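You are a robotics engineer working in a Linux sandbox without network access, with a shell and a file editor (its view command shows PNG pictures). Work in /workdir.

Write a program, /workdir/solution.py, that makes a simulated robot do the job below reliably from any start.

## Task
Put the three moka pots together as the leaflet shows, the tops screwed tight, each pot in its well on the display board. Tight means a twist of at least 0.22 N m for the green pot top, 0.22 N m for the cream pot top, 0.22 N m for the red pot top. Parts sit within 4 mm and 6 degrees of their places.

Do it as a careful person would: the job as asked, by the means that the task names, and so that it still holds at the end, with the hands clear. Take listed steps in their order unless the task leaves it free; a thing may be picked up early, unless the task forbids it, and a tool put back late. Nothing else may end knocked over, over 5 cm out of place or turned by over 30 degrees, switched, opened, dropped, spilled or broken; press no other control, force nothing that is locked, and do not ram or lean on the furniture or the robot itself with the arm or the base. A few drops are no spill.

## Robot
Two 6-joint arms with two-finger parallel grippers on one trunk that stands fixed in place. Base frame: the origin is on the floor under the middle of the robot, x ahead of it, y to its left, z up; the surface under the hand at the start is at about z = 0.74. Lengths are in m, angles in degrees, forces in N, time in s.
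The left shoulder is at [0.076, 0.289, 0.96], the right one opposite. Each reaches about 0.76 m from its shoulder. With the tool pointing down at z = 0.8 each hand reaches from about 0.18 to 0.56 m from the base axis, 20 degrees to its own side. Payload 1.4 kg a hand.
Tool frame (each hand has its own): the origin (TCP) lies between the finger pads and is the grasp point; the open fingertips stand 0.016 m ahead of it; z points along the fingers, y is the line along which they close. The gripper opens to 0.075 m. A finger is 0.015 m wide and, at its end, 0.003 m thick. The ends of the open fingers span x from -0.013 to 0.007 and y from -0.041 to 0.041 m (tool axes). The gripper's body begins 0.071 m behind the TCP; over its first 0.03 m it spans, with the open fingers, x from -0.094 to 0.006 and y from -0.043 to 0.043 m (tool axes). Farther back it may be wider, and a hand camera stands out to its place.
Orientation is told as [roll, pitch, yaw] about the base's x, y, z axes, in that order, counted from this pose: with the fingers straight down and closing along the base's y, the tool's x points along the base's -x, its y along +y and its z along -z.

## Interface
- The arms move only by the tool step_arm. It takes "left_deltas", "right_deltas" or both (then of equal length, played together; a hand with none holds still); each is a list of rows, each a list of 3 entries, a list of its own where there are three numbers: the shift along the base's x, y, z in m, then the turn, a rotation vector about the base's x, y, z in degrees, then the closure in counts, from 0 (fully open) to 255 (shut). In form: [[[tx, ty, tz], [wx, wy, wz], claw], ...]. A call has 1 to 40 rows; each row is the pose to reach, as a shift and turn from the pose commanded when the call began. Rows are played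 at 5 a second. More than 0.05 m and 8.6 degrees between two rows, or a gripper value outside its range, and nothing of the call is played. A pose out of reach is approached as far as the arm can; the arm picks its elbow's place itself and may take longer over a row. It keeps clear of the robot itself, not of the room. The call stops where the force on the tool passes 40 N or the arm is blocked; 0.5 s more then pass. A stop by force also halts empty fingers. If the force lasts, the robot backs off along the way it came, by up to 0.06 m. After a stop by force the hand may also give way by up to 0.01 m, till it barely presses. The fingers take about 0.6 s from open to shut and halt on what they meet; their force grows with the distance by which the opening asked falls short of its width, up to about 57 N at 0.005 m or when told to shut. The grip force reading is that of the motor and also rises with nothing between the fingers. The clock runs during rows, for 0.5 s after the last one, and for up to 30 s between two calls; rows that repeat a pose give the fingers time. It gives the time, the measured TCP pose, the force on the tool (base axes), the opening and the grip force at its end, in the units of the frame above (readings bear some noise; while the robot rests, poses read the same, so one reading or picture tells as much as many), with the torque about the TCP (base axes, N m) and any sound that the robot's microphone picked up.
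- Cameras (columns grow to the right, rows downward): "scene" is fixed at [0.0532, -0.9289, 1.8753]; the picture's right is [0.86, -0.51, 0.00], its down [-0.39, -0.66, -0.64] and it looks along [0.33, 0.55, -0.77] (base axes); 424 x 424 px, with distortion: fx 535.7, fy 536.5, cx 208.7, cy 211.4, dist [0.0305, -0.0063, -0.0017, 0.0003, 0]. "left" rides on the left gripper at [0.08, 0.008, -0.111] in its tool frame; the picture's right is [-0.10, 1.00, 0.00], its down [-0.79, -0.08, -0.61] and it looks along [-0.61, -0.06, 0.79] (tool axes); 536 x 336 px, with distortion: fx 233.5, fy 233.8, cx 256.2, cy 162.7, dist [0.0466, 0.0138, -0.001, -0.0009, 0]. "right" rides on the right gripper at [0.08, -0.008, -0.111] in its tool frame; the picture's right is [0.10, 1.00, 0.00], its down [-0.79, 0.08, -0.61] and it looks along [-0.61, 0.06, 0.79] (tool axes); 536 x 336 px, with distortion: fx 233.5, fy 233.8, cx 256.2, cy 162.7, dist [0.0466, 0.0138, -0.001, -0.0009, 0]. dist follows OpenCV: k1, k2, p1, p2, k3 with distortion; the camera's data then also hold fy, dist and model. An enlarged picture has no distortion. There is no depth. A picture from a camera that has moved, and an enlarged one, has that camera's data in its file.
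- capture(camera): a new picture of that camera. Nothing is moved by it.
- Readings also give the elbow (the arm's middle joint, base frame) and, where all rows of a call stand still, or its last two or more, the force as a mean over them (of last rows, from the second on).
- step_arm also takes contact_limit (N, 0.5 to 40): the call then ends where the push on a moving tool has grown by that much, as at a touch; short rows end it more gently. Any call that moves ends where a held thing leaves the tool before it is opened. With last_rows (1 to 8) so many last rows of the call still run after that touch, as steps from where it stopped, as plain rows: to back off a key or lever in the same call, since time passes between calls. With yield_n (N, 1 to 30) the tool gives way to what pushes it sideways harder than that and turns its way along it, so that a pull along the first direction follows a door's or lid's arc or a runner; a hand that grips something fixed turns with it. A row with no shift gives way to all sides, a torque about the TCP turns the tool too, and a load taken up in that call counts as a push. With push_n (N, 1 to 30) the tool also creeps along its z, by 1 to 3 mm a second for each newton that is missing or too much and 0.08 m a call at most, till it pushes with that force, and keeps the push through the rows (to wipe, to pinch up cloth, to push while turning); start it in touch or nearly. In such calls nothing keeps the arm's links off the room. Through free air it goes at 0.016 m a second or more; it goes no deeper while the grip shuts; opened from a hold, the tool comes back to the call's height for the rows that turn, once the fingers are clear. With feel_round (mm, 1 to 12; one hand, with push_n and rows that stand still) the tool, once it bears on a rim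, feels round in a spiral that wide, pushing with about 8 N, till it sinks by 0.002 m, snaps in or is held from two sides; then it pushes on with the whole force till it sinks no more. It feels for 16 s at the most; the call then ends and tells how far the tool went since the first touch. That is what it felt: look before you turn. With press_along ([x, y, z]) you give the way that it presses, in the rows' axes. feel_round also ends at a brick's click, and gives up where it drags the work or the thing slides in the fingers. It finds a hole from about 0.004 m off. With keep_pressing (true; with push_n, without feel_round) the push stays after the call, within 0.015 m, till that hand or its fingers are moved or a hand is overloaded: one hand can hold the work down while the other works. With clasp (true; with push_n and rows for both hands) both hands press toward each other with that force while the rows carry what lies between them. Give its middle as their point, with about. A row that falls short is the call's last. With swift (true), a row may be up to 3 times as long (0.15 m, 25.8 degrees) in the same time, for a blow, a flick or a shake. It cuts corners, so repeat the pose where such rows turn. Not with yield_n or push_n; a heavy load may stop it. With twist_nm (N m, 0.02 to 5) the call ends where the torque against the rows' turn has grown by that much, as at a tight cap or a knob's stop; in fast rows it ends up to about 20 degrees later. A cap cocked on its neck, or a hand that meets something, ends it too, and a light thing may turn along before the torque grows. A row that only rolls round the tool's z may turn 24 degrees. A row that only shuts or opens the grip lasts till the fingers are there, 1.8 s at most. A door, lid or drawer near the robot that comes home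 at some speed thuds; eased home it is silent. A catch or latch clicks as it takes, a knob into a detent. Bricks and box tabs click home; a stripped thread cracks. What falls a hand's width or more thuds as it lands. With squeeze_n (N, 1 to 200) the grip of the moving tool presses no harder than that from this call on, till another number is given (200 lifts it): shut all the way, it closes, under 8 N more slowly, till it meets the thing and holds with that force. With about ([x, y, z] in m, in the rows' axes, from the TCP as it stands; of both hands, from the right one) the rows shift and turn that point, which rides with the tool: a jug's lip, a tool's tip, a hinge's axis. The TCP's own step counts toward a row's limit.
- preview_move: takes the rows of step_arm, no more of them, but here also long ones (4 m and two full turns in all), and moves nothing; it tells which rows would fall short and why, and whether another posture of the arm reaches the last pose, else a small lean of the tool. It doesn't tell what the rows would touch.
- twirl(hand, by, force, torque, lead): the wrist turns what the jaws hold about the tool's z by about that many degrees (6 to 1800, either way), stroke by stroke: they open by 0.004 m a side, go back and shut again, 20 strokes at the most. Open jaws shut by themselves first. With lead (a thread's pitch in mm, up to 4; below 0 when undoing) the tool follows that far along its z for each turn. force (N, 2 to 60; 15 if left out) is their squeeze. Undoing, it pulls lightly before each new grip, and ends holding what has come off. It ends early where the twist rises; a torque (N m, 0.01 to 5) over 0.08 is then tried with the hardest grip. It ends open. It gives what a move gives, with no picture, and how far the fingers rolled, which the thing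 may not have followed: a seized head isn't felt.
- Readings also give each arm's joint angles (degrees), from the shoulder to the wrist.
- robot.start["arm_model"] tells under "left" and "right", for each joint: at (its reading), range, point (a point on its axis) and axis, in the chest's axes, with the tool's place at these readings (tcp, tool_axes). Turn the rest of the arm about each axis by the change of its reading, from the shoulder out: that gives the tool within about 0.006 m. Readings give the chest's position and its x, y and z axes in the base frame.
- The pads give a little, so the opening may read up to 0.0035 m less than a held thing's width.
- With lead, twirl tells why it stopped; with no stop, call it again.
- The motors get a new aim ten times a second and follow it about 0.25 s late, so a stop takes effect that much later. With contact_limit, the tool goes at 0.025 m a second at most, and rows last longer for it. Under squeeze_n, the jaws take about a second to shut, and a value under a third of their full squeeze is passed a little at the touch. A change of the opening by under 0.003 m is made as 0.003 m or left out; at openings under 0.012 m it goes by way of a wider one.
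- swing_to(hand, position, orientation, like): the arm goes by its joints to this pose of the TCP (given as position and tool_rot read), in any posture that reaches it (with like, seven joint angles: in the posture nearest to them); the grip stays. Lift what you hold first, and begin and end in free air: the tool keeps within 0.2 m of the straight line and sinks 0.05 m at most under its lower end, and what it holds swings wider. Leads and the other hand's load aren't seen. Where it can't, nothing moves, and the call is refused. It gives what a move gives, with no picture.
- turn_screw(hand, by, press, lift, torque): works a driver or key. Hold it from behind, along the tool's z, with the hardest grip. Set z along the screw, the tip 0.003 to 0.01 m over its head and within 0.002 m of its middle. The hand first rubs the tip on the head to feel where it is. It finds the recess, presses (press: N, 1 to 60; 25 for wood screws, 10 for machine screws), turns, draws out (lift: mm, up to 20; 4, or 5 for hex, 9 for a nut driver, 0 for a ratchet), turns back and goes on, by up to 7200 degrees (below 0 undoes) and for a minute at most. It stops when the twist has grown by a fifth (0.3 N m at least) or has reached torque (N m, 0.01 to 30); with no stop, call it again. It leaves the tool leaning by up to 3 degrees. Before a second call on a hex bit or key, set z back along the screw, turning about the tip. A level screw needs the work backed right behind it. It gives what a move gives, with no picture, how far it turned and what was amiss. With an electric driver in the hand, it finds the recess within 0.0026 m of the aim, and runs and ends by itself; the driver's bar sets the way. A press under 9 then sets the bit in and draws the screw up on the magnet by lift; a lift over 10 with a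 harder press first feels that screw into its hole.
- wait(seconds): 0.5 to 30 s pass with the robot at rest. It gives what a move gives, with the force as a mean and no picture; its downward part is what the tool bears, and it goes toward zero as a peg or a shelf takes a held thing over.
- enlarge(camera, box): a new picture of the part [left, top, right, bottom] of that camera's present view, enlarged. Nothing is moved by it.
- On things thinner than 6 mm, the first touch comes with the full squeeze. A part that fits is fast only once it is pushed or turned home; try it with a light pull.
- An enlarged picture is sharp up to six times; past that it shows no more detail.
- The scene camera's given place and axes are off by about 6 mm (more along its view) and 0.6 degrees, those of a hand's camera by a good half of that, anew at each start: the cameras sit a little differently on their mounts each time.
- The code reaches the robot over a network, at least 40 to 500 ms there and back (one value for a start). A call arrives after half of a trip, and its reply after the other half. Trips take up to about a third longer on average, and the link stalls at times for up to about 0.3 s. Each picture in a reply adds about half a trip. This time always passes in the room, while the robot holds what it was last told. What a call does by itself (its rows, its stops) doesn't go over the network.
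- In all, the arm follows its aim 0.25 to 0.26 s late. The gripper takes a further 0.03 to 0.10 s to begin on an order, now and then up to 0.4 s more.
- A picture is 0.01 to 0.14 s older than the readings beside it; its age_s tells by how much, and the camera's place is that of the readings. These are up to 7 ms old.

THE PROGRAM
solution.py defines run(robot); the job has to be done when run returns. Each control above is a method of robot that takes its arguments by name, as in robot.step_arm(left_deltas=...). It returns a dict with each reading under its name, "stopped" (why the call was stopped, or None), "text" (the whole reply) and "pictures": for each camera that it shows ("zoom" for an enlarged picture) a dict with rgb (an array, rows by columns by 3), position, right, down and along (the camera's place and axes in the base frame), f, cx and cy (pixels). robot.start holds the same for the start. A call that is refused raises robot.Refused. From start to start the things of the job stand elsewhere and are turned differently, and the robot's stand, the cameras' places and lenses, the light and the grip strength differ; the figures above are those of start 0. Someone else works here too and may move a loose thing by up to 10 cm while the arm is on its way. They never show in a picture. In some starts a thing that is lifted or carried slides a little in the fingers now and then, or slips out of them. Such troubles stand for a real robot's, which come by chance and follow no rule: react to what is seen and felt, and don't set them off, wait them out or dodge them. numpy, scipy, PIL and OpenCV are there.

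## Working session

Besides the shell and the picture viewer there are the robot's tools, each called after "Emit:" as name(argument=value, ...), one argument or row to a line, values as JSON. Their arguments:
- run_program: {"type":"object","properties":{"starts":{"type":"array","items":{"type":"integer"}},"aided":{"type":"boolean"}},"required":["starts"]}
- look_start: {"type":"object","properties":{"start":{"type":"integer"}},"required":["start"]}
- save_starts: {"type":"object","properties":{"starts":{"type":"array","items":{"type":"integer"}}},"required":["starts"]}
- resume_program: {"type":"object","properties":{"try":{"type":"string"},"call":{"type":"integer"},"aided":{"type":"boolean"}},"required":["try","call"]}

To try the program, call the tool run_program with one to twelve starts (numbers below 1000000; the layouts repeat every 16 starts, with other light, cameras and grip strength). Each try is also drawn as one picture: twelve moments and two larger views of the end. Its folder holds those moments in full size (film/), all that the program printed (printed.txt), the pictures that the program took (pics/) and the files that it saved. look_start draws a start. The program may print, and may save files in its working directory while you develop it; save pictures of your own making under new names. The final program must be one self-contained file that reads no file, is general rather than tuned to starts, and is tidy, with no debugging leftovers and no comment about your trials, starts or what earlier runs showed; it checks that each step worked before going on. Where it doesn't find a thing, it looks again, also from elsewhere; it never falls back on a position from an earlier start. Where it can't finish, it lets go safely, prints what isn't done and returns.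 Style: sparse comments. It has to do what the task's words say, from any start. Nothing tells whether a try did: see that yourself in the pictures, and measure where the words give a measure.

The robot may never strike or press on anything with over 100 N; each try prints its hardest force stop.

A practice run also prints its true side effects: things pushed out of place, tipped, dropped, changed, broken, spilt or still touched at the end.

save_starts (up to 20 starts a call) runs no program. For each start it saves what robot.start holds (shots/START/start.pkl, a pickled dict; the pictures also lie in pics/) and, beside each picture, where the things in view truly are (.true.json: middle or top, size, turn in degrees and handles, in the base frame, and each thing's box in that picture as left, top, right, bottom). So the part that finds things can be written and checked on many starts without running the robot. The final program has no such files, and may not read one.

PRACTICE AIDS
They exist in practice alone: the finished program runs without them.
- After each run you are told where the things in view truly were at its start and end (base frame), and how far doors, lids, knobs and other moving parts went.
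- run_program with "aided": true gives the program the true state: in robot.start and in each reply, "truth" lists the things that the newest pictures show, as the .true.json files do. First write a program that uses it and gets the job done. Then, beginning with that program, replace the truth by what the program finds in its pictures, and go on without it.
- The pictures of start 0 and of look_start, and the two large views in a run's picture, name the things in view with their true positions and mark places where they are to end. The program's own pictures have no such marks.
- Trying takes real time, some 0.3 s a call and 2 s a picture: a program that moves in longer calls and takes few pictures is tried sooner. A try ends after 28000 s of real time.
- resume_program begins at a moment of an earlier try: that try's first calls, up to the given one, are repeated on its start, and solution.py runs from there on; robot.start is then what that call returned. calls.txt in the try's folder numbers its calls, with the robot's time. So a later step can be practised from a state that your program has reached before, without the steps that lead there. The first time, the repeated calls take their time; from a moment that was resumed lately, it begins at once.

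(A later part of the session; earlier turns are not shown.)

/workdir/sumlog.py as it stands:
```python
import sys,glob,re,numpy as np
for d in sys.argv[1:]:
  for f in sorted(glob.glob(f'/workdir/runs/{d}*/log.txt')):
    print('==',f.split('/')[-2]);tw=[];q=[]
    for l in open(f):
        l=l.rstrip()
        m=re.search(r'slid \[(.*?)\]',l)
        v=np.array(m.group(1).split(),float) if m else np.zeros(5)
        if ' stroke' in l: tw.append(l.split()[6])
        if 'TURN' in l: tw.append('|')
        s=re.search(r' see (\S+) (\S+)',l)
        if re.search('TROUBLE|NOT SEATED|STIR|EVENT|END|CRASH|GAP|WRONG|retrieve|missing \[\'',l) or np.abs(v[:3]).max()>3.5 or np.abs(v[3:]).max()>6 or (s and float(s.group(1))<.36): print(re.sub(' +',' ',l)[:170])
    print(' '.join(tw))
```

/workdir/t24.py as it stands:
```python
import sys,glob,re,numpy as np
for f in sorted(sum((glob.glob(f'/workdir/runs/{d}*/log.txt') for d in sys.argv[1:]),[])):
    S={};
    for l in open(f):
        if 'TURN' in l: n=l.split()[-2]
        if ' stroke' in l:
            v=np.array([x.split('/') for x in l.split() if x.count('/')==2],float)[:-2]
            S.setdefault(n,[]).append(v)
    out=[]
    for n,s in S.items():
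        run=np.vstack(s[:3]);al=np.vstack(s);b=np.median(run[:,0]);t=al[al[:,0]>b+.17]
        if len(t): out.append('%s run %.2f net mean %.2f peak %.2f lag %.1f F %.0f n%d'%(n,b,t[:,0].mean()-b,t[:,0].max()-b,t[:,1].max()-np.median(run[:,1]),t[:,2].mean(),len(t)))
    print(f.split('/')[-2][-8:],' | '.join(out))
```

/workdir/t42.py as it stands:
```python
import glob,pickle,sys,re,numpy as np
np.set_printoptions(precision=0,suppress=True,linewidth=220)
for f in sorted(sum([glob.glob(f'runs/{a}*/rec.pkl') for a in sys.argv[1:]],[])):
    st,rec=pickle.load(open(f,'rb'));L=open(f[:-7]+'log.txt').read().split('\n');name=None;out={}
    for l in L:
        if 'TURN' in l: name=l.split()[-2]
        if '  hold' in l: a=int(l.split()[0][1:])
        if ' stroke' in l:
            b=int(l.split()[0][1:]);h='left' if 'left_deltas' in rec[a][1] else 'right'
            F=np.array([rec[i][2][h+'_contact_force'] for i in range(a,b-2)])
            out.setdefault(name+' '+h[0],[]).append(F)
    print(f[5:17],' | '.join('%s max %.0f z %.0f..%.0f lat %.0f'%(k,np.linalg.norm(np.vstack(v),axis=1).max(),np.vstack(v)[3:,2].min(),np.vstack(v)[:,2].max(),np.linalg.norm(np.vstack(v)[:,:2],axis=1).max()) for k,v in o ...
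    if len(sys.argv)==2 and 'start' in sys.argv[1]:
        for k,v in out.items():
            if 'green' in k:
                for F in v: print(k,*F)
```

Emit:
run_program(
  starts=[197,198,199,217,221,222,223],
  aided=true,
)

```text
start 197: the program ran to its end; ended at 1044 s after 667 calls; force stops 0; side effects: none; picture: runs/048_start197/film.png
truly, at the start (base frame, m): beech display board middle [0.335, -0.11, 0.749], turned -85.0 degrees; small boiler middle [0.465, 0.115, 0.766], turned -94.0 degrees; small coffee funnel middle [0.562, -0.204, 0.762], turned -66.0 degrees; small filter plate middle [0.461, -0.04, 0.762], turned -90.0 degrees; green pot lid middle [0.283, -0.395, 0.754], turned -14.0 degrees; medium boiler middle [0.306, 0.158, 0.77], turned -88.0 degrees; medium coffee funnel middle [0.562, -0.096, 0.766], turned -107.0 degrees; medium filter plate middle [0.461, -0.12, 0.762], turned -90.0 degrees; cream pot lid middle [0.301, 0.278, 0.754], turned -52.0 degrees; large boiler middle [0.432, 0.234, 0.774], turned 164.0 degrees; large coffee funnel middle [0.575, 0.161, 0.77], turned 96.0 degrees; large filter plate middle [0.461, -0.2, 0.762], turned -90.0 degrees; red pot lid middle [0.574, 0.328, 0.754], turned 96.0 degrees; green pot top middle [0.535, -0.319, 0.773], turned -51.0 degrees; cream pot top middle [0.401, -0.441, 0.777], turned 65.0 degrees; red pot top middle [0.547, -0.458, 0.781], turned -94.0 degrees
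truly, at the end (base frame, m): beech display board middle [0.333, -0.109, 0.749], turned -85.0 degrees; small boiler middle [0.326, 0.026, 0.778], turned -170.0 degrees; green pot lid middle [0.325, 0.026, 0.869], turned -19.0 degrees; medium boiler middle [0.338, -0.103, 0.782], turned 70.0 degrees; cream pot lid middle [0.339, -0.102, 0.885], turned -62.0 degrees; large boiler middle [0.35, -0.239, 0.786], turned 122.0 degrees; red pot lid middle [0.35, -0.24, 0.901], turned 31.0 degrees; green pot top middle [0.327, 0.015, 0.827], turned -84.0 degrees; cream pot top middle [0.339, -0.114, 0.839], turned -85.0 degrees; red pot top middle [0.351, -0.25, 0.851], turned -84.0 degrees
small boiler: the small boiler is not where it was
all three pots are put together

start 198: the program ran to its end; ended at 1047 s after 648 calls; force stops 0; side effects: none; picture: runs/048_start198/film.png
truly, at the start (base frame, m): beech display board middle [0.338, -0.11, 0.749], turned -89.0 degrees; small boiler middle [0.457, 0.161, 0.766], turned 128.0 degrees; small coffee funnel middle [0.569, -0.225, 0.762], turned -39.0 degrees; small filter plate middle [0.461, -0.04, 0.762], turned -90.0 degrees; green pot lid middle [0.311, -0.55, 0.754], turned -67.0 degrees; medium boiler middle [0.341, 0.149, 0.77], turned -31.0 degrees; medium coffee funnel middle [0.572, -0.033, 0.766], turned -175.0 degrees; medium filter plate middle [0.461, -0.12, 0.762], turned -90.0 degrees; cream pot lid middle [0.348, 0.311, 0.754], turned 3.0 degrees; large boiler middle [0.631, 0.213, 0.774], turned 80.0 degrees; large coffee funnel middle [0.535, -0.12, 0.776], turned -90.0 degrees; large filter plate middle [0.461, -0.2, 0.762], turned -90.0 degrees; red pot lid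 middle [0.47, 0.303, 0.754], turned -66.0 degrees; green pot top middle [0.529, -0.336, 0.773], turned -4.0 degrees; cream pot top middle [0.329, -0.418, 0.777], turned 0.0 degrees; red pot top middle [0.455, -0.533, 0.781], turned 27.0 degrees
truly, at the end (base frame, m): beech display board middle [0.336, -0.11, 0.749], turned -89.0 degrees; small boiler middle [0.34, 0.026, 0.778], turned 1.0 degrees; green pot lid middle [0.339, 0.026, 0.869], turned -70.0 degrees; medium boiler middle [0.34, -0.104, 0.782], turned 73.0 degrees; cream pot lid middle [0.339, -0.104, 0.885], turned -75.0 degrees; large boiler middle [0.341, -0.241, 0.786], turned -16.0 degrees; red pot lid middle [0.342, -0.242, 0.901], turned -130.0 degrees; green pot top middle [0.341, 0.015, 0.827], turned -89.0 degrees; cream pot top middle [0.34, -0.115, 0.839], turned -90.0 degrees; red pot top middle [0.342, -0.252, 0.851], turned -88.0 degrees
all three pots are put together

start 199: the program ran to its end; ended at 984 s after 631 calls; force stops 0; side effects: none; picture: runs/048_start199/film.png
truly, at the start (base frame, m): beech display board middle [0.275, -0.072, 0.749], turned -94.0 degrees; small boiler middle [0.43, 0.15, 0.766], turned -70.0 degrees; small coffee funnel middle [0.479, -0.171, 0.768], turned -99.0 degrees; small filter plate middle [0.431, -0.001, 0.762], turned -99.0 degrees; green pot lid middle [0.257, -0.494, 0.754], turned 106.0 degrees; medium boiler middle [0.344, 0.286, 0.77], turned 150.0 degrees; medium coffee funnel middle [0.536, 0.084, 0.766], turned 102.0 degrees; medium filter plate middle [0.418, -0.08, 0.762], turned -99.0 degrees; cream pot lid middle [0.301, 0.397, 0.754], turned 118.0 degrees; large boiler middle [0.473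, 0.315, 0.774], turned 108.0 degrees; large coffee funnel middle [0.541, 0.167, 0.77], turned -164.0 degrees; large filter plate middle [0.406, -0.159, 0.762], turned -99.0 degrees; red pot lid middle [0.441, 0.436, 0.754], turned 72.0 degrees; green pot top middle [0.394, -0.516, 0.773], turned -111.0 degrees; cream pot top middle [0.308, -0.375, 0.777], turned -180.0 degrees; red pot top middle [0.465, -0.3, 0.781], turned -1.0 degrees
truly, at the end (base frame, m): beech display board middle [0.274, -0.072, 0.749], turned -95.0 degrees; small boiler middle [0.288, 0.062, 0.778], turned -132.0 degrees; green pot lid middle [0.288, 0.062, 0.869], turned 125.0 degrees; medium boiler middle [0.279, -0.069, 0.782], turned 151.0 degrees; cream pot lid middle [0.279, -0.069, 0.885], turned 140.0 degrees; large boiler middle [0.268, -0.203, 0.786], turned -51.0 degrees; red pot lid middle [0.268, -0.202, 0.901], turned -14.0 degrees; green pot top middle [0.287, 0.051, 0.827], turned -95.0 degrees; cream pot top middle [0.278, -0.079, 0.839], turned -94.0 degrees; red pot top middle [0.267, -0.214, 0.851], turned -94.0 degrees
all three pots are put together

start 217: the program ran to its end; ended at 978 s after 622 calls; force stops 0; side effects: none; picture: runs/048_start217/film.png
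truly, at the start (base frame, m): beech display board middle [0.247, 0.083, 0.749], turned -93.0 degrees; small boiler middle [0.573, 0.256, 0.766], turned 17.0 degrees; small coffee funnel middle [0.504, -0.092, 0.768], turned -86.0 degrees; small filter plate middle [0.419, 0.063, 0.762], turned -86.0 degrees; green pot lid middle [0.248, -0.439, 0.754], turned 4.0 degrees; medium boiler middle [0.334, 0.387, 0.77], turned -178.0 degrees; medium coffee funnel middle [0.493, 0.068, 0.772], turned -86.0 degrees; medium filter plate middle [0.424, -0.017, 0.762], turned -86.0 degrees; cream pot lid middle [0.223, 0.388, 0.754], turned -76.0 degrees; large boiler middle [0.412, 0.249, 0.774], turned 157.0 degrees; large coffee funnel middle [0.498, -0.012, 0.776], turned -86.0 degrees; large filter plate middle [0.43, -0.097, 0.762], turned -86.0 degrees; red pot lid middle [0.478, 0.369, 0.754], turned -22.0 degrees; green pot top middle [0.447, -0.245, 0.773], turned 3.0 degrees; cream pot top middle [0.261, -0.237, 0.777], turned 13.0 degrees; red pot top middle [0.398, -0.416, 0.781], turned 140.0 degrees
truly, at the end (base frame, m): beech display board middle [0.246, 0.083, 0.749], turned -93.0 degrees; small boiler middle [0.258, 0.216, 0.778], turned 130.0 degrees; green pot lid middle [0.259, 0.216, 0.869], turned 152.0 degrees; medium boiler middle [0.25, 0.088, 0.782], turned -91.0 degrees; cream pot lid middle [0.25, 0.087, 0.885], turned 169.0 degrees; large boiler middle [0.245, -0.047, 0.786], turned -174.0 degrees; red pot lid middle [0.245, -0.046, 0.901], turned -92.0 degrees; green pot top middle [0.258, 0.205, 0.827], turned -94.0 degrees; cream pot top middle [0.249, 0.077, 0.839], turned -93.0 degrees; red pot top middle [0.244, -0.058, 0.851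], turned -92.0 degrees
all three pots are put together

start 221: the program ran to its end; ended at 1015 s after 637 calls; force stops 0; side effects: none; picture: runs/048_start221/film.png
truly, at the start (base frame, m): beech display board middle [0.304, -0.13, 0.749], turned -92.0 degrees; small boiler middle [0.555, 0.16, 0.766], turned 80.0 degrees; small coffee funnel middle [0.516, -0.172, 0.768], turned -95.0 degrees; small filter plate middle [0.455, -0.007, 0.762], turned -95.0 degrees; green pot lid middle [0.309, -0.518, 0.754], turned -84.0 degrees; medium boiler middle [0.302, 0.351, 0.77], turned 175.0 degrees; medium coffee funnel middle [0.568, -0.015, 0.766], turned 95.0 degrees; medium filter plate middle [0.448, -0.087, 0.762], turned -95.0 degrees; cream pot lid middle [0.3, 0.158, 0.754], turned 82.0 degrees; large boiler middle [0.43, 0.16, 0.774], turned 80.0 degrees; large coffee funnel middle [0.522, -0.093, 0.776], turned -95.0 degrees; large filter plate middle [0.442, -0.167, 0.762], turned -95.0 degrees; red pot lid middle [0.46, 0.355, 0.754], turned 143.0 degrees; green pot top middle [0.509, -0.321, 0.773], turned 10.0 degrees; cream pot top middle [0.291, -0.391, 0.777], turned 7.0 degrees; red pot top middle [0.558, -0.452, 0.781], turned -26.0 degrees
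truly, at the end (base frame, m): beech display board middle [0.302, -0.13, 0.749], turned -92.0 degrees; small boiler middle [0.313, 0.005, 0.778], turned -82.0 degrees; green pot lid middle [0.312, 0.004, 0.869], turned 7.0 degrees; medium boiler middle [0.308, -0.126, 0.782], turned -150.0 degrees; cream pot lid middle [0.308, -0.126, 0.885], turned 54.0 degrees; large boiler middle [0.303, -0.262, 0.786], turned -29.0 degrees; red pot lid middle [0.304, -0.262, 0.901], turned 70.0 degrees; green pot top middle [0.312, -0.005, 0.827], turned -94.0 degrees; cream pot top middle [0.308, -0.137, 0.839], turned -92.0 degrees; red pot top middle [0.302, -0.272, 0.851], turned -91.0 degrees
all three pots are put together

start 222: the program ran to its end; ended at 988 s after 639 calls; force stops 1, the hardest at 40 N; side effects: none; picture: runs/048_start222/film.png
truly, at the start (base frame, m): beech display board middle [0.334, 0.032, 0.749], turned -87.0 degrees; small boiler middle [0.613, 0.284, 0.766], turned 103.0 degrees; small coffee funnel middle [0.516, -0.372, 0.762], turned 166.0 degrees; small filter plate middle [0.461, 0.11, 0.762], turned -90.0 degrees; green pot lid middle [0.271, -0.387, 0.754], turned -79.0 degrees; medium boiler middle [0.474, 0.481, 0.77], turned -16.0 degrees; medium coffee funnel middle [0.564, 0.13, 0.766], turned -149.0 degrees; medium filter plate middle [0.461, 0.03, 0.762], turned -90.0 degrees; cream pot lid middle [0.255, 0.34, 0.754], turned 97.0 degrees; large boiler middle [0.364, 0.325, 0.774], turned 76.0 degrees; large coffee funnel middle [0.504, 0.256, 0.77], turned -176.0 degrees; large filter plate middle [0.461, -0.05, 0.762], turned -90.0 degrees; red pot lid middle [0.309, 0.546, 0.754], turned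 -135.0 degrees; green pot top middle [0.526, -0.245, 0.773], turned 72.0 degrees; cream pot top middle [0.253, -0.255, 0.777], turned -93.0 degrees; red pot top middle [0.386, -0.242, 0.781], turned 7.0 degrees
truly, at the end (base frame, m): beech display board middle [0.333, 0.032, 0.749], turned -87.0 degrees; small boiler middle [0.33, 0.166, 0.778], turned -109.0 degrees; green pot lid middle [0.329, 0.166, 0.869], turned 47.0 degrees; medium boiler middle [0.339, 0.038, 0.782], turned 20.0 degrees; cream pot lid middle [0.339, 0.038, 0.885], turned 3.0 degrees; large boiler middle [0.346, -0.098, 0.786], turned 176.0 degrees; red pot lid middle [0.347, -0.099, 0.901], turned 126.0 degrees; green pot top middle [0.33, 0.156, 0.827], turned -88.0 degrees; cream pot top middle [0.34, 0.027, 0.839], turned -86.0 degrees; red pot top middle [0.347, -0.109, 0.851], turned -87.0 degrees
green top: stopped in row 3 (left hand): the force on the tool passed its limit at 40 N (the readings are from after the stop); the commanded pose is now the measured one
all three pots are put together

start 223: the program ran to its end; ended at 1042 s after 626 calls; force stops 0; side effects: none; picture: runs/048_start223/film.png
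truly, at the start (base frame, m): beech display board middle [0.346, 0.035, 0.749], turned -88.0 degrees; small boiler middle [0.552, 0.228, 0.766], turned -169.0 degrees; small coffee funnel middle [0.55, -0.044, 0.768], turned -95.0 degrees; small filter plate middle [0.49, 0.122, 0.762], turned -95.0 degrees; green pot lid middle [0.456, -0.385, 0.754], turned -158.0 degrees; medium boiler middle [0.339, 0.324, 0.77], turned -23.0 degrees; medium coffee funnel middle [0.564, 0.115, 0.772], turned -95.0 degrees; medium filter plate middle [0.484, 0.042, 0.762], turned -95.0 degrees; cream pot lid middle [0.313, 0.488, 0.754], turned 21.0 degrees; large boiler middle [0.451, 0.312, 0.774], turned 7.0 degrees; large coffee funnel middle [0.557, 0.036, 0.776], turned -95.0 degrees; large filter plate middle [0.477, -0.038, 0.762], turned -95.0 degrees; red pot lid middle [0.619, 0.44, 0.754], turned 138.0 degrees; green pot top middle [0.397, -0.231, 0.773], turned -179.0 degrees; cream pot top middle [0.288, -0.323, 0.777], turned -177.0 degrees; red pot top middle [0.577, -0.287, 0.781], turned 177.0 degrees
truly, at the end (base frame, m): beech display board middle [0.345, 0.035, 0.749], turned -89.0 degrees; small boiler middle [0.347, 0.171, 0.778], turned -6.0 degrees; green pot lid middle [0.348, 0.17, 0.869], turned -87.0 degrees; medium boiler middle [0.349, 0.041, 0.782], turned -6.0 degrees; cream pot lid middle [0.349, 0.041, 0.885], turned -63.0 degrees; large boiler middle [0.352, -0.094, 0.786], turned 48.0 degrees; red pot lid middle [0.353, -0.093, 0.901], turned 70.0 degrees; green pot top middle [0.347, 0.16, 0.827], turned -90.0 degrees; cream pot top middle [0.35, 0.03, 0.839], turned -88.0 degrees; red pot top middle [0.353, -0.104, 0.851], turned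 -86.0 degrees
all three pots are put together
```

```bash
cd /workdir && python t42.py 048; python t24.py 048; python -W ignore sumlog.py 048
```

```text
048_start197 red r max 22 z 12..22 lat 6 | cream r max 25 z 15..25 lat 6 | green l max 30 z 18..29 lat 6
048_start198 red r max 23 z 14..22 lat 6 | cream r max 25 z 17..25 lat 5 | green l max 28 z 19..28 lat 4
048_start199 red r max 23 z 6..23 lat 5 | cream r max 25 z 17..24 lat 5 | green l max 30 z 20..30 lat 6
048_start217 red r max 23 z 14..23 lat 6 | cream l max 27 z 18..26 lat 5 | green l max 35 z 21..34 lat 7
048_start221 red r max 24 z 12..24 lat 5 | cream r max 25 z 15..24 lat 6 | green l max 27 z 5..27 lat 7
048_start222 red r max 23 z 14..23 lat 6 | cream l max 24 z 15..24 lat 6 | green l max 28 z 11..28 lat 5
048_start223 red r max 23 z 13..22 lat 6 | cream l max 25 z 14..24 lat 6 | green l max 28 z 21..27 lat 5
start197 red run 0.11 net mean 0.36 peak 0.56 lag 3.5 F 19 n14 | cream run 0.10 net mean 0.33 peak 0.46 lag 3.1 F 22 n20 | green run 0.05 net mean 0.34 peak 0.48 lag 2.7 F 25 n14
start198 red run 0.05 net mean 0.39 peak 0.48 lag 2.8 F 19 n14 | cream run 0.06 net mean 0.35 peak 0.49 lag 3.3 F 22 n20 | green run 0.06 net mean 0.30 peak 0.38 lag 2.7 F 25 n19
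start199 red run 0.07 net mean 0.36 peak 0.48 lag 2.5 F 20 n12 | cream run 0.05 net mean 0.36 peak 0.44 lag 2.8 F 22 n14 | green run 0.07 net mean 0.32 peak 0.39 lag 2.4 F 25 n14
start217 red run 0.09 net mean 0.40 peak 0.52 lag 3.2 F 19 n14 | cream run 0.08 net mean 0.36 peak 0.48 lag 2.7 F 22 n8 | green run 0.09 net mean 0.35 peak 0.52 lag 3.3 F 25 n20
start221 red run 0.10 net mean 0.33 peak 0.40 lag 2.5 F 20 n7 | cream run 0.10 net mean 0.38 peak 0.43 lag 2.9 F 23 n8 | green run 0.06 net mean 0.32 peak 0.43 lag 2.8 F 24 n25
start222 red run 0.07 net mean 0.37 peak 0.45 lag 3.5 F 19 n8 | cream run 0.06 net mean 0.31 peak 0.44 lag 3.0 F 22 n13 | green run 0.07 net mean 0.30 peak 0.42 lag 2.5 F 23 n19
start223 red run 0.11 net mean 0.38 peak 0.49 lag 3.5 F 19 n14 | cream run 0.10 net mean 0.33 peak 0.43 lag 3.1 F 22 n14 | green run 0.08 net mean 0.32 peak 0.41 lag 2.8 F 25 n13
== 048_start197
#19 p17 t8 identify 1 missing ['medium boiler'] WRONG ['large boiler', 'large plate'] median err [-3.2 6. 0. ]
#94 p41 t142 TROUBLE in look the small boiler is not where it was
#113 p49 t166 retrieve True small boiler [ 481.5 203.6 738.8] tilt 0.4 yaw -0 | err [-0.5 3.6 -1.2] tilt 0 yaw -92
#147 p58 t218 see 0.00 0.00 display board [ 336.6 -105.8 740.2] tilt 0.0 yaw -84 | err [ 1.6 4.2 0.2] tilt 0 yaw -85
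#242 p85 t332 see 0.78 0.87 medium plate [340.1 -97.6 873.3] tilt 0.7 | err [ 2.1 4.4 0.3] tilt 0 yaw -63 slid [-0.2 -0.6 -3.6 0.3 -0.9]
#245 p86 t335 see 0.86 0.90 medium plate [340. -97.7 826.7] tilt 0.5 | err [ 2. 4.3 -0.3] tilt 1 yaw -63 slid [-0.1 -0.6 -3.7 -0.1 -1.4]
#602 p140 t956 see 0.00 0.00 display board [ 335.2 -105.8 740.3] tilt 0.0 yaw -85 | err [ 2.2 3.2 0.3] tilt 0 yaw -85
#610 p142 t968 STIR l lag [ 0.8 -2.7 4.1] -0.3 F [ 3.7 -4.8 4.8] Tz -0.06 gap 14.8
#667 p156 t1044 END cpu 125 []
| 0.10 0.10 0.09 0.31 0.44 0.52 | 0.05 0.07 0.10 0.26 0.41 0.41 0.48 | 0.05 0.01 0.02 0.29 0.30 0.33
== 048_start198
#16 p14 t7 identify 1 missing ['medium boiler', 'cream lid'] WRONG ['display board', 'small boiler', 'small funnel', 'small plate', 'medium funnel', 'medium plate', 'larg
#265 p86 t367 STIR r lag [-0.5 1.4 1. ] -0.1 F [-4.1 -0.3 0.1] Tz 0.00 gap 52.9
#589 p128 t966 see 0.00 0.00 display board [ 321.6 -114.1 740.3] tilt 0.0 yaw -89 | err [-14.4 -4.1 0.3] tilt 0 yaw -89
#648 p143 t1047 END cpu 114 []
| 0.02 0.02 0.03 0.32 0.40 0.49 | 0.04 0.05 0.04 0.27 0.41 0.34 0.48 | 0.07 0.03 0.05 0.21 0.38 0.36 0.34
== 048_start199
#15 p13 t8 identify 1 missing ['red lid'] WRONG ['cream lid'] median err [ 9.8 16.4 0. ]
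#127 p47 t182 NOT SEATED large funnel [ 2.1 -0.4 3.6] 6.2 base large boiler [ 277.3 -190.5 752. ] tilt 0.1 yaw -70 | err [ 7.3 10.5 0. ] tilt 0 yaw 38
#130 p48 t186 NOT SEATED large funnel [ 2.2 -0.8 3.4] 5.9 base large boiler [ 277.2 -190.4 752. ] tilt 0.1 yaw -70 | err [ 7.2 10.6 -0. ] tilt 0 yaw 38
#130 p48 t186 EVENT press home
#573 p128 t909 see 0.00 0.00 display board [281. -61.5 740.3] tilt 0.0 yaw -95 | err [ 7. 10.5 0.3] tilt 0 yaw -95
#631 p143 t984 END cpu 114 []
| 0.01 0.04 0.07 0.27 0.41 0.36 | 0.07 0.01 0.03 0.23 0.40 0.38 | 0.03 0.06 0.07 0.26 0.33 0.41
== 048_start217
#15 p13 t6 identify 1 missing ['large boiler'] [] median err [ 0.4 -11.9 -0. ]
#622 p140 t978 END cpu 108 []
| 0.08 0.06 0.07 0.33 0.49 0.50 | 0.12 0.09 0.06 0.29 0.38 | 0.07 0.11 0.06 0.27 0.38 0.34 0.53
== 048_start221
#18 p16 t8 identify 1 missing ['large boiler'] [] median err [ 6.6 -5.9 0. ]
#360 p101 t537 STIR r lag [-2.1 -1. 8.4] 0.1 F [-1.4 -2.2 20.7] Tz -0.03 gap 45.2
#578 p131 t927 see 0.00 0.00 display board [ 305.3 -134.4 740.2] tilt 0.0 yaw -92 | err [ 3.3 -4.4 0.2] tilt 0 yaw -92
#637 p146 t1015 END cpu 111 []
| 0.06 0.05 0.05 0.33 0.39 | 0.10 0.10 0.11 0.34 0.48 | -0.02 -0.01 -0.02 0.22 0.28 0.31 0.35 | 0.35
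== 048_start222
#535 p123 t834 EVENT {'stopped': 'stopped in row 3 (left hand): the force on the tool passed its limit at 40 N (the readings are from after the stop); the commanded pose 
#535 p123 t834 TROUBLE in play stopped in row 3 (left hand): the force on the tool passed its limit at 40 N (the readings are from after the stop); the commanded pose is 
#579 p130 t906 see 0.00 0.00 display board [ 327.5 23.7 740.3] tilt 0.1 yaw -87 | err [-5.5 -8.3 0.3] tilt 0 yaw -87
#639 p145 t988 END cpu 110 []
| 0.06 0.06 0.03 0.29 0.45 | 0.05 0.04 0.03 0.29 0.39 0.36 | 0.05 0.06 0.03 0.27 0.30 | 0.34 0.34
== 048_start223
#19 p17 t7 identify 1 missing ['green top', 'cream top'] WRONG ['display board', 'small boiler', 'small funnel', 'small plate', 'green lid', 'medium boiler', 'medium funn
#41 p27 t50 identify 11 missing [] WRONG ['display board', 'small boiler', 'small funnel', 'small plate', 'green top', 'green lid', 'medium boiler', 'medium funnel', 'med
#567 p129 t956 see 0.00 0.00 display board [ 356.6 10.4 740.6] tilt 0.0 yaw -90 | err [ 11.6 -24.6 0.6] tilt 0 yaw -89
#626 p144 t1042 END cpu 108 []
| 0.06 0.07 0.10 0.24 0.49 0.55 | 0.11 0.08 0.09 0.32 0.34 0.43 | 0.09 0.08 0.05 0.28 0.33 0.47
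```

```bash
cd /workdir && cat src/j_job.py
```

```text
# ---------------------------------------------------------------- the job

TIGHT = 0.22
TRIES = 2
IN_HAND = spread(1.5, 1.5, 1, 2, 3, 2)
LOOKOUTS = ((20, 0.22), (10, 0.5), (-25, 0.5), (-55, 0.3), (-25, 0.22))


def folded(arm, swing=50):
    return DEG * np.array([swing * arm.side, -15, 25, -10, 0, 0])


def held_out(arm):
    return DEG * np.array([-20 * arm.side, 10, 42, -142, -80 * arm.side, 90 * arm.side])


class Job:
    def __init__(self, robot):
        self.room = Room(robot)
        self.planner = Planner(self.room)
        self.steps = [Handling(self.room, pot[kind]) for kind in KINDS for pot in self.room.pots[::-1]]
        self.worker, self.other = self.room.arms
        self.parked = set()

    def bend(self, arm, angles):
        self.parked.discard(arm)
        for stop in self.planner.route(arm, angles):
            arm.bend(stop)

    def park(self, arm):
        if arm not in self.parked:
            self.bend(arm, folded(arm))
            self.parked.add(arm)

    def travel(self, arm, T):
        self.park(self.worker if arm is self.other else self.other)
        if arm is self.other:
            self.worker, self.other = arm, self.worker
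        arm.chain.drift(0.03)
        self.bend(arm, arm.chain.solve(arm.aim(T)))

    def approach(self, arm, T, entry):
        """Travels to the upper station over T, or as near to it as the arm reaches."""
        far, near = stations(T, entry)
        poses = (blend(far, near, s) for s in (0, 0.3, 0.6))
        self.travel(arm, next((P for P in poses if arm.chain.angles_for(P, MARGIN / 4) is not None), near))

    def rise(self, arm, height):
        q = self.planner.raised(arm.chain, arm.chain.solve(arm.command), arm.pose[2, 3] + height)
        arm.line(arm.chain.frames(q)[6], 0.008)

    def look_out(self, arm, heading, reach, box=None):
        """Looks from high up at the table, this far from the arm's base."""
        radius = float(np.clip(reach - 0.04, 0.18, 0.38))
        tilt = max(5 * DEG, math.atan2(reach - radius + 0.08, 0.33) - 20 * DEG)
        self.travel(arm, pose(arm.chain.base, rot_z(heading)) @ pose((radius, 0, 0), rot_y(-tilt)))
        return Shot(arm.picture(box), arm.camera)

    def look_round(self, point):
        shots, nearest = [], self.room.nearest_arm(point)
        for arm in (self.worker, self.other):
            heading, reach = arm.chain.heading(point), norm((point - arm.chain.base)[:2])
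            if arm is nearest or reach < 0.65:
                arm.open_to(Gripper.opening)
                shots += [self.look_out(arm, heading + side / reach, reach + farther, CLOSE)
                          for side, farther in ((0, 0.03), (0.09, -0.05), (0, -0.13), (-0.09, -0.05))]
        return shots

    def survey(self):
        """Finds all that stands loose, with the scene camera and both hands' cameras."""
        room = self.room
        loose = [thing for thing in room.things if thing.parent is None]
        for arm in (self.worker, self.other):
            swing = min((50, 80, 110, 135), key=lambda s: room.hidden_by(arm, folded(arm, s)) + 4e-5 * s)
            self.bend(arm, folded(arm, swing))
            self.parked.add(arm)
        shots = [room.overview()]
        room.identify(shots, [thing for thing in loose if thing not in room.known])
        for arm in room.arms:
            some = [self.look_out(arm, swing * arm.side * DEG, reach) for swing, reach in LOOKOUTS]
            room.calibrate(arm, some)
            shots += some
        room.identify(shots, loose)
        room.identify(shots, [thing for thing in loose if thing not in room.known])

    def find(self, how):
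        """Looks for a missing part round its last place, then everywhere."""
        room, part = self.room, how.part
        if room.board in room.known and part not in room.known and part.local is not None:
            room.retrieve(self.look_round(part.at), part, how.seat(), how.stack()[-1])
        for thing in (room.board, part):
            if thing not in room.known:
                self.survey()
            if thing not in room.known:
                raise Trouble(f"the {thing.shape.name} was not found")

    def reach(self, arm, how, yaw, tilt):
        """Brings the fingers down at a part, looking twice on the way."""
        arm.open_to(how.free)
        self.approach(arm, how.grasp(yaw, tilt), how.rise())
        self.room.look(arm, [how.part])
        arm.ease(stations(how.grasp(yaw, tilt), how.rise())[1])
        self.room.look(arm, [how.part], CLOSE)
        grasp = how.grasp(yaw, tilt)
        if self.room.clearance([grasp], arm.gap, None, how.touched())[0] < 0.0005:
            raise Trouble(f"something is in the way at the {how.part.shape.name}")
        arm.creep(above(grasp, 0.006), contact_limit=18)
        arm.creep(grasp, contact_limit=18)
        if distance(arm.pose, grasp, 0.007, 6) > 1:
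            raise Trouble(f"the hand did not get to the {how.part.shape.name}")

    def hold(self, arm, how):
        arm.grip(Gripper.opening if how.inside else 0, how.squeeze)
        if not how.holds(arm.gap):
            self.room.lose(how.part)
            raise Trouble(f"the fingers missed the {how.part.shape.name}")

    def pick(self, how):
        _, arm, yaw, tilt = self.planner.taking(how)
        self.reach(arm, how, yaw, tilt)
        self.hold(arm, how)
        how.part.put(inv(arm.pose) @ how.part.pose, IN_HAND, arm.chain)
        heights = np.arange(0.02, 0.09, 0.01)
        clear = self.room.clearance([above(arm.pose, h) for h in heights], arm.gap, self.room.load(arm))
        self.rise(arm, heights[np.argmax(clear > 0.004)])

    def turn_over(self, how):
        """Holds a plate out to the other hand, which takes it from the other side."""
        part, giver, taker = how.part, self.worker, self.other

        def grasp(back):
            across = rot_z(yaw_of(inv(part.local)) + taker.side * math.pi / 2)
            return part.pose @ pose((part.shape.height - how.depth + Gripper.tip + back) * UP, across)

        self.bend(giver, held_out(giver))
        self.check(giver, how, CLOSE)
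        in_hand, part.local = part.local, part.local @ pose(0.009 * UP, rot_y(math.pi))
        try:
            taker.open_to(how.free)
            taker.chain.drift(0.1)
            self.bend(taker, taker.chain.solve(taker.aim(grasp(0.06))))
            for back in (0.025, 0):
                self.room.look(taker, [part], CLOSE)
                taker.creep(grasp(back + 0.006))
                taker.creep(grasp(back))
            self.hold(taker, how)
            self.worker, self.other, in_hand = taker, giver, inv(taker.pose) @ part.pose
        finally:
            part.put(in_hand, IN_HAND, self.worker.chain)
            self.other.grip(how.free)
            taker.move(taker.pose @ pose(0.06 * UP), 0.008)

    def check(self, arm, how, box, *others):
        """Makes sure of the part in the hand, which may have slid."""
        if not how.holds(arm.gap):
            raise Trouble(f"the {how.part.shape.name} slipped")
        self.room.estimate.loosen(how.part, spread(1.5, 0.3, 1.5, 1, 3, 0))
        self.room.look(arm, [how.part, *others], box)

    def check_seat(self, arm, how, over):
        """Looks from the side at the last part of the stack; one that has shifted has to be mounted anew."""
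        under = how.stack()[-1]
        self.travel(arm, self.planner.beside(arm, over, how.seat()))
        self.check(arm, how, None, how.board, under)
        if any(step.part is under and norm(step.misfit()[0]) > 0.006 for step in self.steps):
            under.put(under.pose, spread(2, 2, 2, 3, 3, 3))
            raise Trouble(f"the {under.shape.name} has shifted")

    def place(self, arm, how):
        """Puts the held part into its seat or, if that is out of reach, on a free spot."""
        part = how.part
        spot, yaw = self.planner.putting(arm, how, [None, *self.planner.spots(how, arm)])
        entry, short = (0, -0.0005) if spot else (how.entry, how.short)

        def hand():
            return how.hand(part.local, spot, yaw)

        def stuck():
            return (arm.pose - hand())[2, 3] > how.stuck

        if not spot:
            self.check_seat(arm, how, stations(hand(), entry)[0])
        self.approach(arm, hand(), entry)
        self.check(arm, how, None)
        for _ in range(3):
            arm.ease(stations(hand(), entry)[1])
            self.check(arm, how, CLOSE)
            arm.creep(above(hand(), entry + 0.003))
            arm.creep(above(hand(), short))
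            if stuck():
                arm.stir(0.004)
            if not stuck():
                break
        arm.grip(how.free)
        self.leave(arm, how, hand() @ part.local)

    def leave(self, arm, how, place):
        """Draws back from a part and looks at it, in doubt from another side too."""
        room, part = self.room, how.part
        part.put(place, spread(2, 2, 2.5, 3, 3, 3))
        room.estimate.loosen(how.pot["boiler"], spread(1, 1, 0, 0, 0, 0))
        self.rise(arm, how.depth + 0.012)
        if abs(arm.gap - how.free) > 0.01:
            arm.grip(how.free)
        if room.look(arm, [part], CLOSE) < SURE or not how.sits():
            self.rise(arm, 0.04)
            self.travel(arm, self.planner.beside(arm, arm.pose, part.at))
            room.estimate.loosen(part, spread(2, 2, 2, 1, 1, 0))
            room.look(arm, [part])

    def press_home(self, how):
        """Pushes down the high side of a part that is cocked in its seat."""
        part, arm = how.part, self.room.nearest_arm(how.part.at)

        def fingers(T):
            high = part.mark + (part.shape.radius - 0.003) * unit(part.pose[2, :3] * (1, 1, 0))
            return pose(apply(T, high) + Gripper.tip * UP, rot_z(arm.chain.heading(part.at)))

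        arm.open_to(how.free)
        self.approach(arm, fingers(part.pose), 0)
        self.room.look(arm, [part])
        arm.open_to(0.004)
        arm.ease(stations(fingers(part.pose), 0)[1])
        home = pose(how.seat(), righting(part.pose) @ part.pose[:3, :3])
        with contextlib.suppress(Stopped):
            for T in (part.pose, home):
                arm.creep(fingers(T), contact_limit=18)
        self.rise(arm, 0.02)
        self.leave(arm, how, home)

    def stroke(self, arm, how, yaw, angle, push):
        """Turns a top clockwise, pressing it down so that its well brakes the boiler; gives the last twist."""
        self.hold(arm, how)
        twists = []
        for chunk in np.array_split(np.linspace(0, angle, 26), 6):
            arm.play([arm.aim(above(how.grasp(yaw - turn, 0), -how.press)) for turn in chunk])
            how.press = float(np.clip(how.press + (push - arm.force[2]) / 4000, 0.002, 0.028))
            twists.append(arm.torque[2])
        how.press -= 0.002  # the top has sunk along its thread, and the next grip is lower by that
        arm.move(how.grasp(yaw - angle, 0))
        arm.grip(how.free)
        how.part.local = how.part.local @ pose(R=rot_z(-angle))
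        for thing, cov in ((how.board, spread(1, 1, 0, 0, 0, 0.5)), (how.base, spread(1, 1, 0, 0, 0, 0)),
                           (how.part, spread(0.5, 0.5, 1.5, 0.5, 0.5, 0))):
            self.room.estimate.loosen(thing, cov)
        return np.mean(twists[-3:]) - max(arm.torque[2], 0)

    def turn(self, how, tight):
        """Screws a top tight, then turns the whole pot on in its well till the handle points as in the leaflet."""
        arm, yaw, span = self.planner.turning(how)
        self.reach(arm, how, yaw, 0)
        how.press, play, size = 0.004, 2.5 * DEG, how.part.shape.size
        for turned in np.arange(0, 6, span / (2 * math.pi)):
            angle = min(span, (how.askew() + play) % (2 * math.pi)) if tight else span
            firm = angle < span if tight else turned > 2.7
            tight |= self.stroke(arm, how, yaw, angle, 29 - 4 * size if firm else 25 - 2.5 * size) > 1.25 * TIGHT
            if tight and abs(how.askew() + play) < 1.5 * DEG:
                break
            back = np.linspace(yaw - angle, yaw, math.ceil(angle / DEG / 8) + 1)
            arm.play([arm.aim(how.grasp(y, 0)) for y in back])
            self.room.look(arm, [how.part], CLOSE)
            arm.move(how.grasp(yaw, 0))
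        self.rise(arm, how.depth + 0.012)
        yaw = max((yaw, yaw - span), key=lambda y: abs(wrap(yaw_of(how.part.pose) - y)))
        self.approach(arm, how.grasp(yaw, 0), how.depth)
        self.room.look(arm, [how.part])
        if not (tight and how.sits(screwed=True)):
            raise Trouble(f"the {how.part.shape.name} did not screw down")
        how.settle(screwed=True)

    def screw(self, how):
        self.turn(how, tight=False)
        for _ in range(2):
            if abs(how.askew()) > 2.5 * DEG:
                self.turn(how, tight=True)

    def mount(self, how):
        for count in range(6):
            self.find(how)
            if how.sits():
                how.settle()
                if how.inside:
                    self.screw(how)
                return
            if how.cocked() and count < 2:
                self.press_home(how)
                continue
            if not how.part.held:
                self.pick(how)
            if how.part.shape.kind == "plate" and not self.room.shows_holes(self.worker, how.part):
                self.turn_over(how)
            else:
                self.place(self.worker, how)
        raise Trouble(f"the {how.part.shape.name} did not go into its place")

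    def set_down(self, arm, how):
        """Lowers what the hand holds by touch, on to a free spot if there is a way to one."""
        part = how.part
        with contextlib.suppress(Trouble):
            spot, yaw = self.planner.putting(arm, how, self.planner.spots(how, arm))
            self.travel(arm, above(how.hand(part.local, spot, yaw), 0.04))
        with contextlib.suppress(Trouble):
            lowest = apply(part.pose, part.shape.skin)[:, 2].min()
            arm.move(above(arm.pose, TABLE - 0.002 - lowest), 0.004, contact_limit=14)
        arm.grip(how.free)
        part.put(part.pose, spread(3, 3, 3, 3, 3, 3))
        self.rise(arm, how.depth + 0.02)

    def recover(self, arm, how):
        part = how.part
        with contextlib.suppress(Trouble):
            if not part.held:
                arm.grip(how.free)
            self.rise(arm, 0.02 + (0 if part.held else how.depth))
        if part.held and not how.holds(arm.gap):
            self.room.lose(part.put(pose((*part.at[:2], TABLE)), np.zeros((6, 6))))
            arm.open_to(how.free)
            with contextlib.suppress(Trouble):
                self.rise(arm, 0.02)

    def next_step(self):
        """The steps come in the leaflet's order; one that keeps failing waits for the other pots."""
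        firsts = [next((how for how in self.steps if how.pot is pot and not how.done()), None)
                  for pot in self.room.pots[::-1]]
        return min((how for how in firsts if how and how.failures < 3 * TRIES), default=None,
                   key=lambda how: (how.failures >= 2 * TRIES, KINDS.index(how.part.shape.kind), how.failures >= TRIES))

    def work(self):
        self.survey()
        self.planner.note_table()
        while how := self.next_step():
            try:
                how.mounted = False
                self.unload(how if {how.part, how.board} <= set(self.room.known) else None)
                self.mount(how)
                how.mounted = True
            except Trouble as trouble:
                print(f"{how.part.shape.name}: {trouble}")
                how.failures += 1
                if self.worker not in self.parked:
                    self.recover(self.worker, how)

    def unload(self, but=None):
        for how in self.steps:
            if how.part.held and how is not but:
                self.set_down(self.worker, how)

    def withdraw(self):
        self.unload()
        self.park(self.worker)
        self.park(self.other)


def run(robot):
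    job = Job(robot)
    for stage in (job.work, job.withdraw):
        try:
            stage()
        except (Trouble, robot.Refused) as trouble:
            print(f"stopped: {trouble}")
    missing = [how.part.shape.name for how in job.steps if not how.done()]
    print("not done: " + ", ".join(missing) if missing else "all three pots are put together")
```

```bash
cd /workdir && grep -n "" runs/048_start222/log.txt | sed -n '/TURN green/,/PICK red lid/p' | cut -c1-260; cat calls.py | head -40
```

```text
242:#464 p116 t697 TURN green top
243:#468 p117 t707   see 0.64 0.96 green top [ 324.6  157.1  799.5] tilt 0.1 yaw 129 | err [-6.  -8.1 -0.5] tilt 0 yaw 127 
244:#471 p118 t709   see 0.72 0.86 green top [ 324.6  156.8  799.5] tilt 0.1 yaw 129 | err [-6.  -8.5 -0.5] tilt 0 yaw 127 
245:#472 p118 t711   creep miss [ 0.3 -0.4 -0.3] l lag [-0.5 -0.8  1.7] -0.0 F [-0.7 -0.2  2. ] Tz -0.04 gap 20.8
246:#473 p118 t712   creep miss [ 0.5 -0.2  0. ] l lag [-0.1 -1.1  1.7] 0.1 F [ 0.3  0.2  2.7] Tz 0.04 gap 20.8
247:#474 p118 t718   hold 1.1 l lag [ 0.  -0.2  1.3] 0.2 F [-2.9  1.1  3. ] Tz -0.02 gap 37.1
248:#482 p118 t728  stroke 72 200 0.05 0.06/0.9/7 0.05/0.8/17 0.07/0.5/20 0.09/0.3/21 0.04/0.5/24 0.08/0.5/24 0.05/0.4/-4 0.02/0.1/-2 press 11 boiler yaw before 75.0
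249:#484 p119 t734   see 0.67 0.65 green top [ 325.1  157.5  799.2] tilt 0.2 yaw -71 | err [-4.7 -8.   0.2] tilt 0 yaw -73 
250:#486 p119 t741   hold 1.4 l lag [ 0.2 -0.4  0.4] -0.1 F [-1.2 -0.1 -0.1] Tz 0.03 gap 37.4
251:#494 p119 t751  stroke 72 200 0.06 0.05/0.8/25 0.05/0.9/24 0.07/0.6/22 0.10/0.7/22 0.11/0.6/23 0.05/0.6/24 0.04/0.4/-4 0.03/0.2/-0 press 11 boiler yaw before 75.0
252:#496 p120 t757   see 0.72 0.66 green top [ 324.7  157.7  797. ] tilt 0.1 yaw 89 | err [-6.  -7.3 -0. ] tilt 0 yaw 88 
253:#498 p120 t764   hold 1.8 l lag [-1.3 -0.2  1.3] -0.1 F [-0.5  0.5 -0.5] Tz -0.03 gap 37.8
254:#506 p120 t774  stroke 72 200 0.03 0.07/0.8/25 0.08/0.7/24 0.08/0.6/22 0.05/0.7/23 0.00/0.6/24 0.05/0.8/26 0.08/0.4/-5 0.00/0.2/-0 press 11 boiler yaw before 73.0
255:#508 p121 t780   see 0.58 0.65 green top [ 325.   157.7  796.2] tilt 0.3 yaw -111 | err [-5.1 -8.5  1.2] tilt 0 yaw -112 
256:#510 p121 t787   hold 1.8 l lag [-0.7 -0.2  0.2] -0.2 F [-1.6  0.9 -1.5] Tz -0.01 gap 37.8
257:#518 p121 t798  stroke 72 200 0.27 0.04/0.9/24 0.04/0.8/22 0.09/0.7/23 0.08/0.8/24 0.32/2.3/23 0.43/2.2/25 0.03/0.4/-6 0.01/0.3/1 press 11 boiler yaw before 21.0
258:#520 p122 t804   see 0.70 0.66 green top [ 324.9  157.   794.3] tilt 0.3 yaw 49 | err [-4.8 -8.8  0.3] tilt 0 yaw 48 
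259:#522 p122 t810   hold 2.1 l lag [-0.9  0.3  0. ] 0.1 F [-1.3  0.6  0.1] Tz 0.02 gap 38.1
260:#530 p122 t821  stroke 72 200 0.30 0.49/3.1/24 0.41/2.7/24 0.38/2.6/22 0.32/2.3/25 0.31/2.3/25 0.27/2.0/26 0.05/0.7/-3 -0.02/0.1/1 press 11 boiler yaw before -175.0
261:#532 p123 t827   see 0.67 0.63 green top [ 324.6  157.8  794. ] tilt 0.4 yaw -151 | err [-5.1 -8.3 -0. ] tilt 0 yaw -152 
262:#534 p123 t833   hold 1.8 l lag [-0.4 -0.8  0.9] -0.1 F [ 0.5 -0.1 -1.6] Tz -0.02 gap 37.8
263:#535 p123 t834 EVENT {'stopped': 'stopped in row 3 (left hand): the force on the tool passed its limit at 40 N (the readings are from after the stop); the commanded pose is now the measured one', 'stopped in row 3 (left hand)': 'the force on the tool passe
264:#535 p123 t834 TROUBLE in play stopped in row 3 (left hand): the force on the tool passed its limit at 40 N (the readings are from after the stop); the commanded pose is now the measured one
265:#535 p123 t834 RECOVER
266:#537 p123 t837  seated green top [ 0.  0.  0.] 0.4 base small boiler [ 324.3  158.3  751.9] tilt 0.1 yaw -24 | err [-5.7 -7.7 -0.1] tilt 0 yaw -177
267:#537 p123 t837 TURN green top
268:#539 p124 t838   see 0.67 0.92 green top [ 324.6  157.1  793.9] tilt 0.1 yaw -154 | err [-6.2 -8.7 -0.1] tilt 0 yaw -154 
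269:#542 p125 t841   see 0.70 0.86 green top [ 324.9  156.6  793.8] tilt 0.3 yaw -154 | err [-6.  -9.2 -0.2] tilt 0 yaw -154 
270:#543 p125 t843   creep miss [ 0.3  0.5 -1.7] l lag [-1.2  0.1 -0.7] -0.0 F [ 0.4 -1.   2.7] Tz 0.01 gap 21.1
271:#544 p125 t844   creep miss [ 0.3  0.   0.4] l lag [-0.9  0.1 -0.3] -0.1 F [-1.   0.   1.8] Tz -0.03 gap 21.1
272:#545 p125 t849   hold 1.1 l lag [-1.   0.5 -1.8] -0.2 F [-1.4  1.2  0.8] Tz 0.04 gap 37.1
273:#553 p125 t860  stroke 72 200 0.34 0.24/1.5/11 0.37/2.1/19 0.33/2.0/19 0.35/2.1/23 0.33/1.7/24 0.45/2.1/27 0.11/0.6/1 0.04/-0.2/-0 press 9 boiler yaw before -15.0
274:#555 p126 t866   see 0.65 0.61 green top [ 326.3  157.2  794.2] tilt 0.1 yaw 6 | err [-4.8 -8.5  0.2] tilt 0 yaw 7 
275:#557 p126 t873   hold 0.8 l lag [-1.   0.6 -2.3] -0.4 F [-2.8  0.5 -1.8] Tz 0.04 gap 36.8
276:#565 p126 t883  stroke 72 96 0.34 0.22/0.9/17 0.34/1.4/25 0.41/2.2/26 0.28/2.0/25 0.43/2.5/25 0.40/2.1/28 0.04/0.5/-2 0.03/0.3/0 press 14 boiler yaw before -109.0
277:#568 p127 t888   see 0.61 0.93 green top [ 324.5  158.4  794.5] tilt 0.0 yaw -88 | err [-5.1 -8.5  0.5] tilt 0 yaw -88 
278:#568 p127 t888  seated green top [ 0.2 -0.1  0.6] 0.1 base small boiler [ 324.2  158.5  751.8] tilt 0.1 yaw -24 | err [-5.8 -7.5 -0.2] tilt 0 yaw -109
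279:#568 p127 t888 PICK red lid left tilt 20 yaw 44 cost 24
import sys,pickle,numpy as np
st,rec=pickle.load(open(f'/workdir/runs/{sys.argv[1]}/rec.pkl','rb'))
for i in range(int(sys.argv[2]),int(sys.argv[3])+1):
    k,kw,r=rec[i-1];s=''
    if k=='step_arm':
        h='left' if 'left_deltas' in kw else 'right';rows=kw[h+'_deltas']
        s=f"{h[0]} n{len(rows)} claw {rows[-1][2]} {np.round(np.array(r[h+'_position'])*1e3).astype(int).tolist()} {r[h+'_tool_rot']} F{r[h+'_contact_force']} gap {r[h+'_finger_gap']} gf {r[h+'_gripper_force']} {(r['stopped'] or '')[:18]} {r.get('heard') or ''}"
    print(i,k[:4],s,*[(x['centre'],x['tilt']) for x in r.get('truth') or () if len(sys.argv)>4 and all(w in x['name'] for w in sys.argv[4:])])
```

```bash
cd /workdir && cat src/f_arm.py
```

```text
# ---------------------------------------------------------------- the arms

class Trouble(Exception):
    """A step did not work out."""


class Stopped(Trouble):
    """A move ended early."""


def reading(reply, side):
    return pose(reply[side + "_position"], Rotation.from_euler("xyz", reply[side + "_tool_rot"], True).as_matrix())


def distance(A, B, shift, turn):
    """The way from A to B, counted in steps of this shift (m) or turn (degrees)."""
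    return max(norm(B[:3, 3] - A[:3, 3]) / shift, norm(rotvec(B[:3, :3] @ A[:3, :3].T)) / DEG / turn)


class Arm:
    def __init__(self, robot, estimate, name):
        self.robot, self.name, self.side = robot, name, 1 if name == "left" else -1
        self.chain = Chain(estimate, self.side, robot.start["chest position"])
        self.fingers = Frame(estimate, Gripper(Gripper.opening)).put(np.eye(4), np.zeros((6, 6)), self.chain)
        self.note(robot.start)
        self.command, self.claw = self.read, 0
        self.mount = inv(self.read) @ View(robot.start["pictures"][name]).given
        self.camera = Camera(estimate, robot, name).put(self.mount, spread(2.7, 2.7, 3, 0.25, 0.25, 0.25), self.chain)

    def note(self, reply):
        self.read = reading(reply, self.name)
        self.force = np.array(reply[self.name + "_contact_force"])
        self.torque = np.array(reply[self.name + "_torque"])
        self.gap = self.fingers.shape.gap = reply[self.name + "_finger_gap"]
        self.chain.set(self.chain.solve(self.read))

    @property
    def pose(self):
        return self.chain.pose

    def picture(self, box=None):
        """A picture of the hand's camera, with the fingers measured and then masked."""
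        view = self.camera.picture(box)
        self.read = view.given @ inv(self.mount)
        self.chain.set(self.chain.solve(self.read))
        self.camera.measure(view, self.fingers)
        view.cover([apply(inv(self.camera.local), corners) for corners in self.fingers.shape.solids()])
        return view

    def solids(self, q=None):
        """Corners of boxes round the arm's links."""
        frames = self.chain.frames(self.chain.angles if q is None else q)
        joints = [self.chain.base - 0.05 * UP] + [T[:3, 3] for T in frames[1:5]]
        links = [np.vstack([a + 0.04 * CUBE, b + 0.04 * CUBE]) for a, b in zip(joints, joints[1:])]
        hand = [(0.045, 0, 0.1) + CUBE * (0.06, 0.065, 0.115), (-0.05, 0, 0.122) + CUBE * (0.06, 0.03, 0.025)]
        return links + [apply(frames[6], corners) for corners in hand]

    def play(self, aims, **options):
        """Plays poses, given as they are read, as rows."""
        for k in range(0, len(aims), 40):
            rows = [[(T[:3, 3] - self.command[:3, 3]).tolist(),
                     (rotvec(T[:3, :3] @ self.command[:3, :3].T) / DEG).tolist(), self.claw] for T in aims[k:k + 40]]
            try:
                reply = self.robot.step_arm(**{self.name + "_deltas": rows}, **options)
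            except self.robot.Refused as refusal:
                raise Trouble(f"the {self.name} arm refused a move: {refusal}") from None
            self.note(reply)
            self.command = self.read if reply["stopped"] else aims[k:k + 40][-1]
            if reply["stopped"]:
                raise Stopped(reply["stopped"])
            if "out of reach" in reply["text"]:
                self.anchor(reply)

    def anchor(self, reply):
        """After a row that fell short, makes the pose that was reached the commanded one."""
        self.command = self.read
        with contextlib.suppress(self.robot.Refused):
            self.note(self.robot.swing_to(hand=self.name, position=reply[self.name + "_position"],
                                          orientation=reply[self.name + "_tool_rot"],
                                          like=reply[self.name + "_joint angles"]))

    def aim(self, T):
        q = self.chain.angles_for(T)
        if q is None:
            raise Trouble(f"a pose is out of the {self.name} arm's reach")
        return self.chain.frames(q)[6]

    def line(self, aim, step, **options):
        n = max(1, math.ceil(distance(self.command, aim, step, 7)))
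        self.play([blend(self.command, aim, (i + 1) / n) for i in range(n)], **options)

    def move(self, T, step=0.02, **options):
        self.line(self.aim(T), step, **options)

    def ease(self, T):
        """Comes down to T so slowly that the hand trails steadily."""
        over = above(T, 0.01)
        if self.chain.angles_for(over) is not None:
            self.move(over)
        self.move(T, 0.004)

    def stir(self, radius):
        turns = np.linspace(0, 6 * math.pi, 25)
        self.play([pose(rot_z(a) @ (radius * math.sin(a / 6), 0, 0)) @ self.command for a in turns])

    def creep(self, T, **options):
        """Moves slowly by what is left from where the hand is to T."""
        aim = self.aim(T)
        self.line(pose(np.clip(self.command[:3, 3] - self.read[:3, 3], -0.005, 0.005)) @ aim, 0.004, **options)

    def bend(self, q1):
        q0, n = self.chain.solve(self.command), 1
        while np.abs(q1 - q0).max() > 0.2 * DEG:
            aims = [self.chain.frames(q0 + (q1 - q0) * i / n)[6] for i in range(n + 1)]
            worst = max(distance(a, b, 0.04, 8) for a, b in zip(aims, aims[1:]))
            if worst < 1:
                return self.play(aims[1:])
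            n = math.ceil(n * worst + 0.01)

    def open_to(self, gap):
        """Sets the opening for the moves to come."""
        self.claw = int(np.clip(round(255 * (1 - gap / Gripper.opening)), 0, 255))

    def grip(self, gap, squeeze=200):
        self.open_to(gap)
        self.play([self.command], squeeze_n=squeeze)
```

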